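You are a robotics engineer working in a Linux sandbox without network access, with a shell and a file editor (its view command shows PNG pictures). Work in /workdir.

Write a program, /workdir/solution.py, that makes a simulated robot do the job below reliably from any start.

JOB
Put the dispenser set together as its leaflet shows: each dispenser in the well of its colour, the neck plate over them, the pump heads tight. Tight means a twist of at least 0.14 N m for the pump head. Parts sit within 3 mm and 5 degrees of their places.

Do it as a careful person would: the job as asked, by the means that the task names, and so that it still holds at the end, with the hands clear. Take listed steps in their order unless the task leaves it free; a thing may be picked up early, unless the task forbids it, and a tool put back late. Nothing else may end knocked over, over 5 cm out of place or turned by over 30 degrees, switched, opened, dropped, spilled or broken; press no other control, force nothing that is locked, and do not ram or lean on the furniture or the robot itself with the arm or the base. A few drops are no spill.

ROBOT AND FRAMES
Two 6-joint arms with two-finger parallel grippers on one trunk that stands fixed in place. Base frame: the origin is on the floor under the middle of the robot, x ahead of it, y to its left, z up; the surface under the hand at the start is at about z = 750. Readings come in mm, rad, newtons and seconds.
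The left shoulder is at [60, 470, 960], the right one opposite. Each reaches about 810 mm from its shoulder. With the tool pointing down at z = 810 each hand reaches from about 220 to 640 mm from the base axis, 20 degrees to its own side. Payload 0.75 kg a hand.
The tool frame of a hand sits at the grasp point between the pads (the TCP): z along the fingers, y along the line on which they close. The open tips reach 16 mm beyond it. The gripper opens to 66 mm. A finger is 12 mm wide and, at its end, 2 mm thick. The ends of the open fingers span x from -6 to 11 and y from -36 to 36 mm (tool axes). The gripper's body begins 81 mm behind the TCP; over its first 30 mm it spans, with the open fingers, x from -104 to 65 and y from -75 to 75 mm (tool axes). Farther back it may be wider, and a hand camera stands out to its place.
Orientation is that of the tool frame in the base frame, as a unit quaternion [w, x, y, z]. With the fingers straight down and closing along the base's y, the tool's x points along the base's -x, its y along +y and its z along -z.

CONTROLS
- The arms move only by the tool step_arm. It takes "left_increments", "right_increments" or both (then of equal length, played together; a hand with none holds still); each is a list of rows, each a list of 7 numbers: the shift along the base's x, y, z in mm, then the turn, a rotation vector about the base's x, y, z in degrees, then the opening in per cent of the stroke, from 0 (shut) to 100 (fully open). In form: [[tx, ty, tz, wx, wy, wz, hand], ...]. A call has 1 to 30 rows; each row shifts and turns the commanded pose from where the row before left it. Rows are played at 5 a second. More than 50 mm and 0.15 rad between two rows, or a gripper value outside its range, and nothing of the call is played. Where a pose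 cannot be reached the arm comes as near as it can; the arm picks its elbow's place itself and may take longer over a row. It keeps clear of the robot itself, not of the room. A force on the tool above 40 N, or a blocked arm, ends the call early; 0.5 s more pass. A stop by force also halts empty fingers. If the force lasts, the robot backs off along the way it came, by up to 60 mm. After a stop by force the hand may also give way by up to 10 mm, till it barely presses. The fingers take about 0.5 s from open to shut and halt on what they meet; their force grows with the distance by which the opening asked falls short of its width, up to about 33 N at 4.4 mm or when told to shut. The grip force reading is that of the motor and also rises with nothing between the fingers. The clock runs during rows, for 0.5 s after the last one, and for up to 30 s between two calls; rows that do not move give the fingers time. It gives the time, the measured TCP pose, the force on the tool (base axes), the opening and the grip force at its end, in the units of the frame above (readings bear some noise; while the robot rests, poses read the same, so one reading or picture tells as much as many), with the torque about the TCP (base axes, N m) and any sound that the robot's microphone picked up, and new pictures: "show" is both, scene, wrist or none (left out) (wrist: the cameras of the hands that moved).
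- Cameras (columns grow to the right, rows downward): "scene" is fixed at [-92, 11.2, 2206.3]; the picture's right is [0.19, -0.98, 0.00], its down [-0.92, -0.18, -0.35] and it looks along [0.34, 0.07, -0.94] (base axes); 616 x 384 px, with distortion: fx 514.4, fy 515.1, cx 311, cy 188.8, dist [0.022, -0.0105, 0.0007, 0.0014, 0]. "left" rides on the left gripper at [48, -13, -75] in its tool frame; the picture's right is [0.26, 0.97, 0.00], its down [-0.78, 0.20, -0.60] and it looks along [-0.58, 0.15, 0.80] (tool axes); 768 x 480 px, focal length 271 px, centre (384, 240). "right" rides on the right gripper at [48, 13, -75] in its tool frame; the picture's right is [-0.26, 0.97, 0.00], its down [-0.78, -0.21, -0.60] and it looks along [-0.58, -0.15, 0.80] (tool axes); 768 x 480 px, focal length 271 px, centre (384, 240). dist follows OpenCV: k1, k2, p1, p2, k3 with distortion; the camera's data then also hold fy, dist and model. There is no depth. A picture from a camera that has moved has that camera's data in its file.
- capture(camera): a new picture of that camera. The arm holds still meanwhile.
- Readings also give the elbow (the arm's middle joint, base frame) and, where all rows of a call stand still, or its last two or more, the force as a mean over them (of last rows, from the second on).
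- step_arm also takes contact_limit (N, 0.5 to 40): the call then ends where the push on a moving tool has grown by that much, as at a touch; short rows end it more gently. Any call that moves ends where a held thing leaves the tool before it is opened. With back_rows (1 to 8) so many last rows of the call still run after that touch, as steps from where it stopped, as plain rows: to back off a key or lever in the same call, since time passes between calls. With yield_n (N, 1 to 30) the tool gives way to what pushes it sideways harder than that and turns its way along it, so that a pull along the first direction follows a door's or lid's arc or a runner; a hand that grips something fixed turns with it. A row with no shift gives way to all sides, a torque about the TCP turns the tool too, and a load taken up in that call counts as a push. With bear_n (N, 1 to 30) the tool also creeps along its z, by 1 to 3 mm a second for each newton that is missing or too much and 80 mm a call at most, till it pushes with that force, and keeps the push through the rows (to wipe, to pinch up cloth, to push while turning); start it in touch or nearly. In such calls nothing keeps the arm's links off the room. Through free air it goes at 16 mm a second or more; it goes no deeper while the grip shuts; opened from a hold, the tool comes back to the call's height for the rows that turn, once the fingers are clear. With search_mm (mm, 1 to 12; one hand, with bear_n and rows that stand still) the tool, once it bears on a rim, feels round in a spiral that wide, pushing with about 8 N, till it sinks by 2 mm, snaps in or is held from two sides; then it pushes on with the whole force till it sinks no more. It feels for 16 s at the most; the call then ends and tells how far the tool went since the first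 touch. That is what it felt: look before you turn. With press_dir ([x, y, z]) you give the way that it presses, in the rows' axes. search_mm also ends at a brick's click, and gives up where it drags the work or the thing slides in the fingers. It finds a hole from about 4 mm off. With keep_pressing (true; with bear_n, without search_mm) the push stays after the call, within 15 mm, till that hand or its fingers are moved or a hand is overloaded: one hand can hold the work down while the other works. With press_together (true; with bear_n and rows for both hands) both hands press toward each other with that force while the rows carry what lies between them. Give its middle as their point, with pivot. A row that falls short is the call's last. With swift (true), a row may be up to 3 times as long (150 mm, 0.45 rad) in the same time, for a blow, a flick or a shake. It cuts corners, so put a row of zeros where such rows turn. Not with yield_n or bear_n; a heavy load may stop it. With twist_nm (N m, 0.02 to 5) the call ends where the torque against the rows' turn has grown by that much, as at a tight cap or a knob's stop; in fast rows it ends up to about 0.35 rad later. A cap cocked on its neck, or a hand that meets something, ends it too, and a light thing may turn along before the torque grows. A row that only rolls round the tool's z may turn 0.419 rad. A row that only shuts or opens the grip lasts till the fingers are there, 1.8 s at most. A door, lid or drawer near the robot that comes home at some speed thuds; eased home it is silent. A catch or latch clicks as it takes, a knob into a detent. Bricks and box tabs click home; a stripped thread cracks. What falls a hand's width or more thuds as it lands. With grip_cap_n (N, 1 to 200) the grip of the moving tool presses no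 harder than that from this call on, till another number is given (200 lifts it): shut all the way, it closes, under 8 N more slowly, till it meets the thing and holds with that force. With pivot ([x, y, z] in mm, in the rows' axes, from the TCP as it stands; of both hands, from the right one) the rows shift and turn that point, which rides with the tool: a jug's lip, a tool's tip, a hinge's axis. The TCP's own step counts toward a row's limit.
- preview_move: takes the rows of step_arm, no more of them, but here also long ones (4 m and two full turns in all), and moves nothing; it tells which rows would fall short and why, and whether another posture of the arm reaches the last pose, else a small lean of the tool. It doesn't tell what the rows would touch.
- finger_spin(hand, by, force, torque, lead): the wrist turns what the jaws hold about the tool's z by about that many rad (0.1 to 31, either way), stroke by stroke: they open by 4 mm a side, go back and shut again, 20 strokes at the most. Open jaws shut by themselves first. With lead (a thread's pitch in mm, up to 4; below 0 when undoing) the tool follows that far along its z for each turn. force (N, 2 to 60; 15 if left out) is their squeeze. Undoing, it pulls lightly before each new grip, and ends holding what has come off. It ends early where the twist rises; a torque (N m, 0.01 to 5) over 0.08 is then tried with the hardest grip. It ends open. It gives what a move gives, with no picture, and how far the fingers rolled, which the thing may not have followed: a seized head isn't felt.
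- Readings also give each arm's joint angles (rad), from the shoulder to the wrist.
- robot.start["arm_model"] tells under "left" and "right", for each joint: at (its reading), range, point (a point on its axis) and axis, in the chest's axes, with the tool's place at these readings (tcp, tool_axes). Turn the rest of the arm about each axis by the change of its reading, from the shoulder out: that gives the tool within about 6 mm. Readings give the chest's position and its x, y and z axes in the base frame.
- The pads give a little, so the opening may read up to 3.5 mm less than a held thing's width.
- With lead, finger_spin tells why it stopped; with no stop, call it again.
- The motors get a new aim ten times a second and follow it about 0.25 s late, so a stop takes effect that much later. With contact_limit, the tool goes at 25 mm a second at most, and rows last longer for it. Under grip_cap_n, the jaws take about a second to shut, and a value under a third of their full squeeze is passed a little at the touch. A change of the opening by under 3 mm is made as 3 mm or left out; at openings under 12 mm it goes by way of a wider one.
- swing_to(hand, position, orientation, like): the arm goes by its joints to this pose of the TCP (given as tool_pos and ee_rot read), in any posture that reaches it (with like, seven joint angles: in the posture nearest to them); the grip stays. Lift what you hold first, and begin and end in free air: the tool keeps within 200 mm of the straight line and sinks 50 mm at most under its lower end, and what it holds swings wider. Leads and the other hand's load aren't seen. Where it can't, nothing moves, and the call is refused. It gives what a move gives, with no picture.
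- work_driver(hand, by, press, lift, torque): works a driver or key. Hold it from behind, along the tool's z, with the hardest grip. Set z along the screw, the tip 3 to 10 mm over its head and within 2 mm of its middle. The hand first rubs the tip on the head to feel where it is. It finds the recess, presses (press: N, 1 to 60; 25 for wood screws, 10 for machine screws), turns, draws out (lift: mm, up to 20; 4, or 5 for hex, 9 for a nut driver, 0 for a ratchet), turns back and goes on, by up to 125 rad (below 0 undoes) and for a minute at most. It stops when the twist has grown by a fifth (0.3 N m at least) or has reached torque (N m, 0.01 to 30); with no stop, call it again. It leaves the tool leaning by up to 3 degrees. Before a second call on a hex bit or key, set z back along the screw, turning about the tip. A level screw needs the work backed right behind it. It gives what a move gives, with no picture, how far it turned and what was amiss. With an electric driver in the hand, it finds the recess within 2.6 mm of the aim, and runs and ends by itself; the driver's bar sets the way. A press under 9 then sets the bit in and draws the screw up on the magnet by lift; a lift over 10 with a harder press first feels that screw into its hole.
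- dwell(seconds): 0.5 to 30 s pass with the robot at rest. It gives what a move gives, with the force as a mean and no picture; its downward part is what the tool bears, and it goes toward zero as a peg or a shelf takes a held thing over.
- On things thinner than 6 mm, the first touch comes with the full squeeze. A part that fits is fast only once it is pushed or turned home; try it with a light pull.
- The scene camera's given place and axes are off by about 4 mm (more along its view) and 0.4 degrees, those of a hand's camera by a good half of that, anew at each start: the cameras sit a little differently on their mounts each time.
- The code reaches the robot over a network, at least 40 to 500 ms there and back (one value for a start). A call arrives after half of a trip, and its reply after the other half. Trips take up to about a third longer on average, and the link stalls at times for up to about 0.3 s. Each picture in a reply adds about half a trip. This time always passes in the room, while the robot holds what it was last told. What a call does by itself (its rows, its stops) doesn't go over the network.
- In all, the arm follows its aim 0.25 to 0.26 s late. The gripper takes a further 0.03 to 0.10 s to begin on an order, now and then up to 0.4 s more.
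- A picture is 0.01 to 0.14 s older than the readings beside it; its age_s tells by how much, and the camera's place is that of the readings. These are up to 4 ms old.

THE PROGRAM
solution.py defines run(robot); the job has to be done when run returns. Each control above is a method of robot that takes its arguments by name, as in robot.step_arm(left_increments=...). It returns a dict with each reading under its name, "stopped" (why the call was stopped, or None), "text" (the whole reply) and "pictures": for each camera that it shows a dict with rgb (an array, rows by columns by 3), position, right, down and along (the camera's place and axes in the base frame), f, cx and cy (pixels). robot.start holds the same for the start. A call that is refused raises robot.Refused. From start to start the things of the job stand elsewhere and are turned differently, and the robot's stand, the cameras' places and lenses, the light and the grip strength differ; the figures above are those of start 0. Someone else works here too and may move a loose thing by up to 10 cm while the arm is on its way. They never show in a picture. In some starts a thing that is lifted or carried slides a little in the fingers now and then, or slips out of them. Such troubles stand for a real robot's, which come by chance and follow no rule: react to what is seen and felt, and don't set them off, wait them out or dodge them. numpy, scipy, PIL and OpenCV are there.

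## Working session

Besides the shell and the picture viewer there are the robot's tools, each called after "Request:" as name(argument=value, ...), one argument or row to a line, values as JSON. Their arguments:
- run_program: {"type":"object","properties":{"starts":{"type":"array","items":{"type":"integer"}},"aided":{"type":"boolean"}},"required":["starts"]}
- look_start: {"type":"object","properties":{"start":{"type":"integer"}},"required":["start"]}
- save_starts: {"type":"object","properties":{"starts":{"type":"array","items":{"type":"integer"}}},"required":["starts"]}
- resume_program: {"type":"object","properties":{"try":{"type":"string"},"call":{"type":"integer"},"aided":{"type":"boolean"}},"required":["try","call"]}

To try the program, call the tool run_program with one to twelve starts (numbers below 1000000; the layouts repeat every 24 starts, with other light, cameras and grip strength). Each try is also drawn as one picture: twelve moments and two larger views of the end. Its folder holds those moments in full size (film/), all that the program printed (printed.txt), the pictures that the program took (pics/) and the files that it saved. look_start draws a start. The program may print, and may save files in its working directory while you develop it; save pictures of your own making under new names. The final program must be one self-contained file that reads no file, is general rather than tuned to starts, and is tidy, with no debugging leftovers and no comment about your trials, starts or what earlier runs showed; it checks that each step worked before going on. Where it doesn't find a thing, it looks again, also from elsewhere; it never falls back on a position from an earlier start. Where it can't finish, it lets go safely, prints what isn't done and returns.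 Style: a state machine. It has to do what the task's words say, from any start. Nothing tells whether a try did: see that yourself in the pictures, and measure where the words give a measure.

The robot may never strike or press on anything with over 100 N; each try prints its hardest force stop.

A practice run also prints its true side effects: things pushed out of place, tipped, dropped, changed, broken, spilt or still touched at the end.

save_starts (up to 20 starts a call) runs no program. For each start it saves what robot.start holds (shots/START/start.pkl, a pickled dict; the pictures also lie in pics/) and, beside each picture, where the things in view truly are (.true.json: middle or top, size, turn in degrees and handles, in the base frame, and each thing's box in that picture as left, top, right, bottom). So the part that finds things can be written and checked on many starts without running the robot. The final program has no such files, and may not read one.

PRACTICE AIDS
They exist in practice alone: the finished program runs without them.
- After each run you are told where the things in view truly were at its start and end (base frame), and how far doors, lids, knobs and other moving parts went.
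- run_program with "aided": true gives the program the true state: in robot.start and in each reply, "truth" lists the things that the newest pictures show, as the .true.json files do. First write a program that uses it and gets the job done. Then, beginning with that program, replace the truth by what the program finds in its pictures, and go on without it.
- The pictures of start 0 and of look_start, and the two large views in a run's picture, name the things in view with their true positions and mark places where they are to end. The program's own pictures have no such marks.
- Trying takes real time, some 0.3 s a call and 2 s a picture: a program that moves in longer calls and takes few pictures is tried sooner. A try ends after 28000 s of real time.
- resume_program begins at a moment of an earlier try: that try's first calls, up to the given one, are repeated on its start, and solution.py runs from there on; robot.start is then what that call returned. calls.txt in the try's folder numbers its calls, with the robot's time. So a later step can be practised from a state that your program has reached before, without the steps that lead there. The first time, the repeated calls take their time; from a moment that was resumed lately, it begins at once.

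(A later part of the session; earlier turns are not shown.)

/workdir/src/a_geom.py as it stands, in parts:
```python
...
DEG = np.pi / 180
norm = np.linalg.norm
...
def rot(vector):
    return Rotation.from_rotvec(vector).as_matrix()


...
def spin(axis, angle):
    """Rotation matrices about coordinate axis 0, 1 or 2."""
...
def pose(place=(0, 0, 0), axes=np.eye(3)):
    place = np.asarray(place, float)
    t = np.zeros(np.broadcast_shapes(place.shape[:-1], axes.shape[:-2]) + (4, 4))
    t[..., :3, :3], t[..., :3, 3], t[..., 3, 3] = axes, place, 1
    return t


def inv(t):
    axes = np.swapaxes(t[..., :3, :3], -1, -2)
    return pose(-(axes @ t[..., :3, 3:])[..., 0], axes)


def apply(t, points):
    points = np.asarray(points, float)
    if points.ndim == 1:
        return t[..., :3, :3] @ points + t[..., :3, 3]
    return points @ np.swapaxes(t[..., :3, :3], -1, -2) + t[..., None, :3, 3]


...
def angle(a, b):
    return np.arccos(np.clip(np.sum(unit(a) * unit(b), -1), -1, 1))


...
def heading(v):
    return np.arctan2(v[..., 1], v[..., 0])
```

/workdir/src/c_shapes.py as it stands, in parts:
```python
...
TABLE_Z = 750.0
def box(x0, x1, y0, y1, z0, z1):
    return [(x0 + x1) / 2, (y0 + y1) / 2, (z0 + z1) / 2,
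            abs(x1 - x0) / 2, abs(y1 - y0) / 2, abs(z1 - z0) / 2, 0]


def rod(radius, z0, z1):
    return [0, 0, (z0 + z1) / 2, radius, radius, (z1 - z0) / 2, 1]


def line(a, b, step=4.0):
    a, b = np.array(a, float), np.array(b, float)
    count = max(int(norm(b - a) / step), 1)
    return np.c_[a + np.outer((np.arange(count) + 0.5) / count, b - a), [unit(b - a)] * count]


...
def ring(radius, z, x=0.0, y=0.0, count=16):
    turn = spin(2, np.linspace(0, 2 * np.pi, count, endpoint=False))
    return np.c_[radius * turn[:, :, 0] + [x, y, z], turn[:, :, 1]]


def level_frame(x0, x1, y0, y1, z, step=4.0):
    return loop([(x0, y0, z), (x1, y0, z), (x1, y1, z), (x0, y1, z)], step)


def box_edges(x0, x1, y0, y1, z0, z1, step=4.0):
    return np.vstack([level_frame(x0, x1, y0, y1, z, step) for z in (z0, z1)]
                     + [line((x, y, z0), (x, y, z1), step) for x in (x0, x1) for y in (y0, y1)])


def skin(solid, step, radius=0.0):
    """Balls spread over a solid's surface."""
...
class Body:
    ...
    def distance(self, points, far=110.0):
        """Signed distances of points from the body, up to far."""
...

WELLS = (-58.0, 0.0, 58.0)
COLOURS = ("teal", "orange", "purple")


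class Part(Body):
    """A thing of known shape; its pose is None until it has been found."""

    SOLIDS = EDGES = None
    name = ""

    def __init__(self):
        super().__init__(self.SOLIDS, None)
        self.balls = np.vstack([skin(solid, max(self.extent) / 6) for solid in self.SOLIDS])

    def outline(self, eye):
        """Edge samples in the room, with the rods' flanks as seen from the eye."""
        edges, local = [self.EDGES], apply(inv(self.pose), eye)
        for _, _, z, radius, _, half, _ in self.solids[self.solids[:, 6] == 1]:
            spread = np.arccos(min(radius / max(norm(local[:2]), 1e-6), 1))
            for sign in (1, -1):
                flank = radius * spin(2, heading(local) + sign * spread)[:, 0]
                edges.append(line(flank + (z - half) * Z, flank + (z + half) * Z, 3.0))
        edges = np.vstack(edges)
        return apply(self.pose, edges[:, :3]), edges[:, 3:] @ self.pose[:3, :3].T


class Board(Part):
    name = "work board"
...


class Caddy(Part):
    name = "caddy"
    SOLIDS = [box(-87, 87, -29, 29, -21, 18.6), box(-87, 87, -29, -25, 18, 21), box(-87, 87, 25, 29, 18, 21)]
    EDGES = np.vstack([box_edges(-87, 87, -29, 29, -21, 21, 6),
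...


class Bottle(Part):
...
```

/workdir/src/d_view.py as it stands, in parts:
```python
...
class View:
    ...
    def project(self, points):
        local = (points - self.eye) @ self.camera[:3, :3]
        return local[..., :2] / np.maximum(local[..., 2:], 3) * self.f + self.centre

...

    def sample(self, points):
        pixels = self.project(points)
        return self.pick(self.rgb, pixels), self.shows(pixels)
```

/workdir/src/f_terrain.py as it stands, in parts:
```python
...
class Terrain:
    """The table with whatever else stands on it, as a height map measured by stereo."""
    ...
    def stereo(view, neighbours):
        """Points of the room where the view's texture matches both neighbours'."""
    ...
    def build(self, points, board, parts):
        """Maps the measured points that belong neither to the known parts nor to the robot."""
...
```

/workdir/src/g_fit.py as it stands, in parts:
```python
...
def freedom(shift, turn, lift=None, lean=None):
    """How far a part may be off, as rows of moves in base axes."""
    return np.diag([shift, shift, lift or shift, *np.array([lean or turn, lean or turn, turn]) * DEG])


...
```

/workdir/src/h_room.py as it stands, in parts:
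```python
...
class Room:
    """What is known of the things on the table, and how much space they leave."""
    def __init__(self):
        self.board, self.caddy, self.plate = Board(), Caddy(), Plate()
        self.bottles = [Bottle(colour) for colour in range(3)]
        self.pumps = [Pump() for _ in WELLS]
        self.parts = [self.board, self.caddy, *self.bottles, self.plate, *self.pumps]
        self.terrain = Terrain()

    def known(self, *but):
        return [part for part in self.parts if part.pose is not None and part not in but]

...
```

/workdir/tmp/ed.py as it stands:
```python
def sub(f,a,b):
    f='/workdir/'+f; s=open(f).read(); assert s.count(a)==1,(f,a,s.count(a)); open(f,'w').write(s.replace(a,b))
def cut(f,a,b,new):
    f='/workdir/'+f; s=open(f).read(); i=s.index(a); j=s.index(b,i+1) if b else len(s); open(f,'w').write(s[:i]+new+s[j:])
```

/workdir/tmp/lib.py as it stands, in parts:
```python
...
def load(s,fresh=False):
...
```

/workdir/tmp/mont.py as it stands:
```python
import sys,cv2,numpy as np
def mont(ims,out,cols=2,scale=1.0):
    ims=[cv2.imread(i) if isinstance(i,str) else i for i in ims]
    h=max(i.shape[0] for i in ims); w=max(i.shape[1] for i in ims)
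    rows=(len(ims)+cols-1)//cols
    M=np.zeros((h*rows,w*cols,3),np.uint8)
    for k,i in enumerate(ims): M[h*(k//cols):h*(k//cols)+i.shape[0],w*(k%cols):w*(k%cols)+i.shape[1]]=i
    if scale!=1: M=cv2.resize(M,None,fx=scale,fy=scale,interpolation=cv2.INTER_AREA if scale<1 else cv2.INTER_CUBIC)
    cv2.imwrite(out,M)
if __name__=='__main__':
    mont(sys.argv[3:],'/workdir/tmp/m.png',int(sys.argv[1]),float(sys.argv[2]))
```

View /workdir/tmp/m.png

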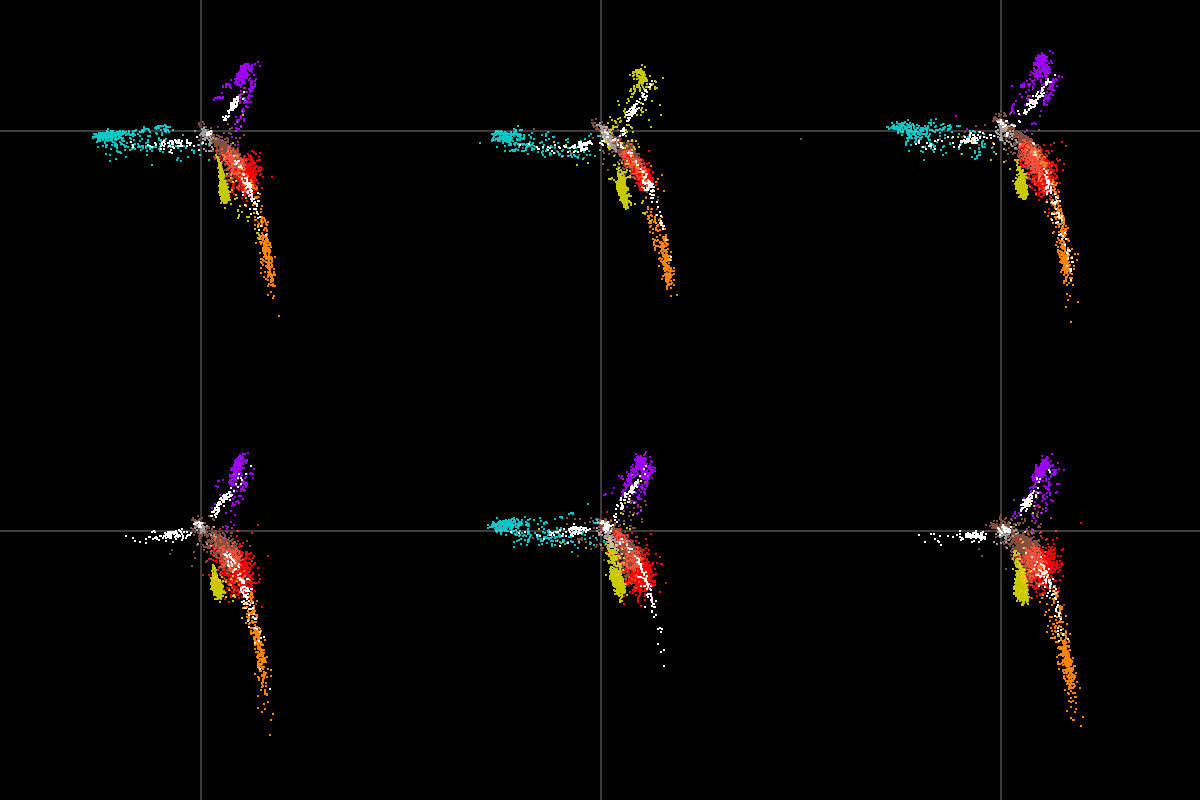

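```bash
cd /workdir && python3 - <<'E'
exec(open('/workdir/tmp/ed.py').read())
f='src/c_shapes.py'
cut(f,'WELLS = (',None,'''WELLS = (-58.0, 0.0, 58.0)
COLOURS = ("teal", "orange", "purple")


def lattice(xs, ys, zs):
    return np.array(list(itertools.product(xs, ys, zs)), float)


class Part(Body):
    """A thing of known shape; its pose is None while it has not been found.

    Its marks tell which tint to expect where: tint, weight, points. A weight
    below zero is for points that should not show the tint.
    """

    SOLIDS = EDGES = marks = None
    name = ""

    def __init__(self):
        super().__init__(self.SOLIDS, None)
        self.balls = np.vstack([skin(solid, max(self.extent) / 5) for solid in self.SOLIDS])

    def outline(self, eye):
        """Edge samples in the room, with the rods' flanks as seen from the eye."""
        edges, local = [self.EDGES], apply(inv(self.pose), eye)
        for _, _, z, radius, _, half, _ in self.solids[self.solids[:, 6] == 1]:
            spread = np.arccos(min(radius / max(norm(local[:2]), 1e-6), 1))
            for sign in (1, -1):
                flank = radius * spin(2, heading(local) + sign * spread)[:, 0]
                edges.append(line(flank + (z - half) * Z, flank + (z + half) * Z, 3.0))
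        edges = np.vstack(edges)
        return apply(self.pose, edges[:, :3]), edges[:, 3:] @ self.pose[:3, :3].T


class Board(Part):
    """The work board with its block; the origin lies on its top."""

    name = "work board"
    SOLIDS = [box(-250, 250, -120, 120, -8, 0), box(185, 225, -90, 90, 0, 62)]
    EDGES = np.vstack([box_edges(-250, 250, -120, 120, -8, 0, 12), box_edges(185, 225, -90, 90, 0, 62, 8),
                       *[ring(4, 62, 205, y, 8) for y in (-60, 0, 60)]])
    marks = [("brown", 1, level_frame(-240, 240, -110, 110, 0, 50)),
             ("brown", 0.5, lattice((-150, 0, 150), (-60, 60), [0])),
             ("brown", -1, level_frame(-260, 260, -130, 130, 0, 50))]


class Caddy(Part):
    """Its wells lie along x, and their coloured labels face -y."""

    name = "caddy"
    SOLIDS = [box(-87, 87, -29, 29, -21, 18.6), box(-87, 87, -29, -25, 18, 21), box(-87, 87, 25, 29, 18, 21)]
    EDGES = np.vstack([box_edges(-87, 87, -29, 29, -21, 21, 6),
                       *[level_frame(x - 22.5, x + 22.5, -22.5, 22.5, 18.6, 6) for x in WELLS]])
    marks = [("grey", 1, level_frame(-84, 84, -26, 26, 20, 20)),
             ("grey", -0.6, level_frame(-94, 94, -36, 36, 20, 24))]


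class Bottle(Part):
    SOLIDS = [box(-21.4, 21.4, -21.4, 21.4, -55.5, 30.7), rod(10.5, 31, 56)]
    EDGES = np.vstack([box_edges(-21.4, 21.4, -21.4, 21.4, -55.5, 30.7), ring(10.5, 56), ring(7.8, 56)])

    def __init__(self, colour):
        super().__init__()
        self.colour, self.name, self.well = colour, colour + " dispenser", None
        self.marks = [(colour, 0.8, lattice((-18, 18), (-18, 18), (-50, -25, 0, 27))),
                      (colour, 0.2, lattice([0], [0], (42, 52))),
                      (colour, -0.3, np.vstack([ring(29, z, count=4) for z in (-40, 20)])),
                      (colour, -0.3, lattice((-17, 17), (-17, 17), (-65, 44)))]


class Plate(Part):
    name = "neck plate"
    SOLIDS = [box(-87, 87, -21, 21, -4, 4)]
    EDGES = np.vstack([box_edges(-87, 87, -21, 21, -4, 4, 5), *[ring(12.5, 4, x) for x in WELLS]])
    marks = [("grey", 1, lattice((-82, -38, -20, 20, 38, 82), (-16, 16), [3])),
             ("grey", -0.4, level_frame(-94, 94, -28, 28, 3, 28)),
             ("grey", -0.2, lattice(WELLS, [0], [3]))]


class Pump(Part):
    """Along its z: tube, collar, stem and head; the nozzle points along x."""

    name = "pump head"
    SOLIDS = [rod(3, -46, 4), rod(15, 4, 26), rod(4, 26, 36), rod(9, 36, 46), box(0, 24, -2.5, 2.5, 39, 44)]
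    EDGES = np.vstack([ring(15, 4), ring(15, 26), ring(9, 36, count=10), ring(9, 46, count=10),
                       ring(3, -46, count=6), box_edges(9, 24, -2.5, 2.5, 39, 44, 5)])
    marks = [("black", 0.35, lattice((-7, 7), (-7, 7), (8, 22))),
             ("black", 0.2, lattice((0, 12, 20), [0], [41])),
             ("white", 0.45, lattice([0], [0], np.arange(-42, 0, 7))),
             ("black", -0.3, np.vstack([ring(22, 15, count=6), ring(12, -6, count=4)]))]


''')
sub('src/d_view.py','''    def sample(self''','''    def tint(self, name):
        """An image, from 0 to 1, of how well each pixel shows a tint; the fingers set the white balance."""
        fingers = np.median(self.rgb[::8, ::8][self.clear[::8, ::8] == 0], 0) + 8
        red, green, blue = cv2.split(np.log((cv2.blur(self.rgb, (3, 3)) + 8) / fingers))
        u, v = red - green, blue - green
        if name == "black":
            hollow = cv2.morphologyEx(red, cv2.MORPH_BLACKHAT, np.ones((61, 61)))
            return np.clip(np.minimum((hollow - 0.25) / 0.3, (0.26 - np.hypot(u, v)) / 0.1), 0, 1)
        if name == "white":
            ridge = cv2.morphologyEx(blue, cv2.MORPH_TOPHAT, np.ones((13, 13)))
            return cv2.dilate(np.clip((ridge - 0.15) / 0.25, 0, 1), np.ones((3, 3)))
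        image = np.clip({"teal": (-u - 0.12 - np.maximum(v, 0)) / 0.15,
                         "orange": np.minimum(-v - 0.5, 3 * (u - 0.28)) / 0.2,
                         "purple": (np.minimum(v, 2.5 * u) - 0.08) / 0.12,
                         "brown": np.minimum(u - 0.05, 1.9 * u + v) / 0.06,
                         "grey": (0.2 - np.hypot(u, 0.7 * v)) / 0.1}[name], 0, 1)
        if name in COLOURS:
            for outline in cv2.findContours(np.uint8(image > 0.5), cv2.RETR_EXTERNAL, cv2.CHAIN_APPROX_SIMPLE)[0]:
                if len(outline) > 20:
                    cv2.fillConvexPoly(image, cv2.convexHull(outline), 1)
        return image

    def sample(self''')
sub('src/h_room.py','for colour in range(3)','for colour in COLOURS')
E
cat > src/g_find.py <<'E'
# ----------------------------------------------------------- finding parts


class Hull:
    """For each point over the table, the share of the pictures that show a tint there."""

    CORNER, CELL, SHAPE = np.array([160.0, -500.0, TABLE_Z]), 4.0, (156, 270, 48)

    def __init__(self, views, tint, bodies):
        total, count = np.zeros((2, *self.SHAPE[::-1]), np.float32)
        for view in views:
            cover = np.where(view.clear > 0, 0, 1e4).astype(np.float32)
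            skins = [apply(body.pose, skin(solid, 30)[:, :3]) for body in bodies for solid in body.solids]
            for points in sorted(skins, key=lambda p: p[:, 2].max()):
                if points[:, 2].max() > TABLE_Z + 22:
                    shadow = cv2.convexHull(view.project(points).astype(np.int32))
                    cv2.fillConvexPoly(cover, shadow, points[:, 2].max())
            image = np.dstack([view.tint(tint), np.where(view.clear > 0, 1e4 - cover, 0)])
            lens = np.array([[view.f, 0, view.centre[0]], [0, view.f, view.centre[1]], [0, 0, 1]])
            for level in range(self.SHAPE[2]):
                corner = self.CORNER + self.CELL * level * Z
                plane = lens @ view.camera[:3, :3].T @ np.c_[self.CELL * X, self.CELL * Y, corner - view.eye]
                flat = cv2.warpPerspective(image, plane, self.SHAPE[:2], flags=cv2.WARP_INVERSE_MAP)
                seen = 1e4 - flat[..., 1] < corner[2]
                total[level] += seen * flat[..., 0]
                count[level] += seen
        self.share = np.pad((total / (count + 1)).T[1:-1, 1:-1, 1:-1], 1)

    def at(self, points):
        cells = np.clip((points - self.CORNER) / self.CELL + 0.5, 0, np.array(self.SHAPE) - 1).astype(int)
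        return self.share[cells[..., 0], cells[..., 1], cells[..., 2]]

    def draw(self, count, random, allowed):
        """Random points, mostly where the tint is strong."""
        points = self.CORNER + self.CELL * np.argwhere(self.share >= 0.4 * self.share.max())
        odds = self.at(points).astype(float) ** 4 * allowed(points) + 1e-12
        return random.choice(points, count, p=odds / odds.sum())


def guesses(part, views, bodies, allowed, random):
    """Poses at which the part's marks match the pictures, the best first."""
    hulls = {tint: Hull(views, tint, bodies) for tint in {mark[0] for mark in part.marks}}

    def score(poses):
        return sum(weight * hulls[tint].at(apply(poses, points[:, :3])).mean(-1)
                   for tint, weight, points in part.marks)

    count, (tint, _, points) = 30000, part.marks[0]
    turn, roll, odd = random.uniform(-np.pi, np.pi, (3, count))
    tip = np.choose(np.arange(count) % 4, [0, np.pi / 2, np.pi / 2, odd] if part.extent[2] > part.extent[0]
                    else [0, 0, 0, odd / 4])
    level = np.array([0, 0, 1]) if isinstance(part, Board) else np.ones(3)
    axes = spin(2, turn) @ spin(1, tip * level[0]) @ spin(2, roll)
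    poses = pose(hulls[tint].draw(count, random, allowed) - axes @ points[:, :3].mean(0), axes)
    if isinstance(part, Board):
        poses[:, 2, 3] = TABLE_Z + 8
    poses = distinct(poses[np.argsort(-score(poses))[:3000]], 15, 25 * DEG, 80)
    for size in np.geomspace(1, 0.15, 12):
        steps = random.normal(size=(len(poses), 24, 6)) * random.uniform(0, size, (len(poses), 24, 1))
        steps[:, 0] = 0
        radii = np.sqrt(np.sum(part.extent ** 2) - part.extent ** 2)
        turns = rot((steps[..., 3:] * level * 16 / radii).reshape(-1, 3)).reshape(-1, 24, 3, 3)
        tries = poses[:, None] @ pose(steps[..., :3] * [8, 8, 8 * level[0]], turns)
        poses = tries[np.arange(len(tries)), score(tries).argmax(1)]
    scores = score(poses)
    part.score = score  # DEV
    return distinct(poses[np.argsort(-scores)[:np.sum(scores > 0.22)]], 14, 30 * DEG, 12)


def distinct(poses, shift, turn, count):
    """The first poses that differ in place or in the way of their z and x."""
    kept = []
    while len(poses) and len(kept) < count:
        kept.append(poses[0])
        poses = poses[(norm(poses[:, :3, 3] - poses[0, :3, 3], axis=1) > shift)
                      | (angle(poses[:, :3, 2], poses[0, :3, 2]) > turn)]
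    return np.array(kept)


E
cat >> tmp/lib.py <<'E'
NAME={'work board':'work board','caddy':'dispenser caddy','teal dispenser':'shampoo dispenser','orange dispenser':'shower gel dispenser','purple dispenser':'body lotion dispenser','neck plate':'neck plate','pump head':'pump head'}
def terr(p,T,off=0):
    c=apply(p.pose,[4.5,0,0] if p.name=='pump head' else [0,0,27] if p.name=='work board' else [0,0,0])-off
    t=min([t for t in T if t['name']==NAME[p.name]],key=lambda t:norm(c-t['centre'])); return c-t['centre'],angle(p.pose[:3,2],Z)/DEG-t['tilt'],t
E
cat > tmp/x.py <<'E'
exec(open('tmp/lib.py').read())
for s in map(int,sys.argv[1:]):
    cal,views,T=load(s); room=Room(); rng=np.random.default_rng(0); off=0; print('start',s)
    def allowed(P):
        if room.board.pose is None: return 1
        return (abs(apply(inv(room.board.pose),P))[:,:2]<[400,260]).all(1)&(room.terrain.distance(P+10*Z)>5)&(P[:,0]>190)
    for p in [room.board,*room.bottles,room.caddy,room.plate,room.pumps[0]]:
        t=time.time(); G=guesses(p,views,room.known(p),allowed,rng); t=time.time()-t; out=[]; best=(0,None)
        for g in G[:7 if p.name=='pump head' else 3]:
            p.pose=g; e0=norm(terr(p,T,off)[0]); q=fit(p,views,room.known(p),freedom(4,6)); e=terr(p,T,off); out.append(f'[s{p.score(g):.2f} q{q:.2f} e{e0:.0f}>{norm(e[0]):.0f} t{e[1]:.0f}]')
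            if q>best[0]: best=(q,p.pose)
        p.pose=best[1]; print(' ',p.name[:5],round(t,1),*out)
        if p is room.board:
            off=terr(p,T)[0]; cloud=np.vstack([Terrain.stereo(views[i+1],[views[i],views[i+2]]) for i in cal.st]); room.terrain.floor=750
        if p is room.bottles[2]: room.terrain.build(cloud,room.board,room.known())
E
export OMP_NUM_THREADS=1; python3 tmp/x.py 35 26 > tmp/o1 & python3 tmp/x.py 24 32 > tmp/o2; wait; cat tmp/o1 tmp/o2
```

```text
start 35
  work  1.8 [s1.10 q0.59 e3>3 t0] [s0.92 q0.33 e52>46 t0] [s0.83 q0.32 e34>30 t0]
  teal  2.0 [s0.59 q0.57 e7>2 t-1] [s0.58 q0.48 e19>25 t1] [s0.53 q0.44 e28>28 t-1]
  orang 1.6 [s0.67 q0.67 e3>3 t0] [s0.57 q0.63 e21>25 t179] [s0.55 q0.64 e14>3 t1]
  purpl 1.9 [s0.69 q0.68 e3>2 t0] [s0.58 q0.37 e14>26 t166] [s0.53 q0.30 e18>22 t20]
  caddy 1.7 [s0.81 q0.79 e3>1 t0] [s0.76 q0.40 e31>21 t35] [s0.76 q0.23 e161>159 t1]
  neck  1.7 [s0.82 q0.79 e2>1 t0] [s0.64 q0.26 e288>292 t23] [s0.64 q0.26 e316>315 t16]
  pump  3.0 [s0.81 q0.58 e3>2 t-0] [s0.78 q0.54 e11>11 t1] [s0.77 q0.28 e104>105 t-20] [s0.77 q0.29 e129>128 t-16] [s0.76 q0.29 e124>125 t-18] [s0.74 q0.30 e146>146 t-16] [s0.73 q0.56 e9>9 t1]
start 26
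  work  1.5 [s1.04 q0.39 e2>2 t1] [s0.89 q0.32 e67>64 t1] [s0.87 q0.29 e82>82 t1]
  teal  2.1 [s0.53 q0.30 e18>18 t173] [s0.51 q0.46 e15>6 t7] [s0.47 q0.22 e43>38 t119]
  orang 1.5 [s0.48 q0.28 e17>20 t155] [s0.48 q0.38 e24>11 t3] [s0.45 q0.22 e16>11 t157]
  purpl 1.7 [s0.69 q0.70 e7>4 t0] [s0.60 q0.61 e7>24 t0] [s0.57 q0.43 e23>18 t13]
  caddy 2.2 [s0.85 q0.76 e4>3 t1] [s0.71 q0.37 e30>18 t28] [s0.70 q0.76 e15>3 t1]
  neck  1.7 [s0.56 q0.36 e150>151 t1] [s0.55 q0.20 e492>490 t8] [s0.55 q0.25 e419>416 t12]
  pump  2.7 [s0.84 q0.65 e7>3 t2] [s0.80 q0.24 e143>145 t-8] [s0.79 q0.64 e4>4 t0] [s0.78 q0.25 e128>123 t2] [s0.78 q0.25 e158>166 t-14] [s0.78 q0.24 e191>186 t-19] [s0.77 q0.26 e174>167 t-3]
start 24
  work  1.8 [s1.06 q0.44 e10>3 t0] [s0.93 q0.38 e32>29 t1] [s0.86 q0.40 e38>34 t1]
  teal  1.7 [s0.71 q0.71 e5>1 t0] [s0.60 q0.30 e12>16 t155] [s0.59 q0.71 e14>1 t0]
  orang 1.5 [s0.48 q0.26 e31>35 t145] [s0.41 q0.22 e31>26 t34] [s0.41 q0.22 e35>41 t8]
  purpl 1.5 [s0.60 q0.55 e15>4 t4] [s0.56 q0.57 e12>2 t3] [s0.51 q0.26 e12>14 t149]
  caddy 1.6 [s0.85 q0.83 e3>1 t0] [s0.74 q0.13 e313>306 t49] [s0.70 q0.12 e316>316 t26]
  neck  1.6 [s0.87 q0.84 e4>1 t1] [s0.66 q0.64 e48>58 t1] [s0.60 q0.52 e37>41 t1]
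  pump  3.1 [s0.80 q0.65 e8>9 t1] [s0.80 q0.31 e131>129 t9] [s0.78 q0.31 e156>158 t14] [s0.77 q0.27 e116>116 t-11] [s0.77 q0.30 e141>142 t0] [s0.76 q0.28 e136>132 t-5] [s0.76 q0.27 e134>130 t2]
start 32
  work  1.5 [s1.03 q0.44 e4>6 t1] [s0.86 q0.39 e62>63 t1] [s0.82 q0.38 e29>26 t1]
  teal  1.5 [s0.73 q0.68 e3>2 t0] [s0.60 q0.30 e15>23 t146] [s0.57 q0.43 e4>10 t179]
  orang 1.4 [s0.50 q0.50 e47>46 t4] [s0.46 q0.23 e42>32 t-43] [s0.45 q0.30 e43>41 t11]
  purpl 1.5 [s0.53 q0.28 e35>31 t12] [s0.52 q0.35 e14>3 t178] [s0.50 q0.25 e30>34 t147]
  caddy 2.1 [s0.82 q0.81 e1>1 t1] [s0.76 q0.21 e213>217 t16] [s0.69 q0.14 e451>450 t30]
  neck  1.9 [s0.85 q0.86 e3>1 t1] [s0.64 q0.25 e294>291 t15] [s0.59 q0.50 e45>41 t1]
  pump  3.2 [s0.81 q0.61 e4>5 t0] [s0.80 q0.65 e3>11 t2] [s0.76 q0.30 e98>101 t-6] [s0.75 q0.30 e85>86 t-8] [s0.74 q0.29 e95>91 t-8] [s0.73 q0.30 e83>85 t-8] [s0.72 q0.31 e83>79 t-8]
```

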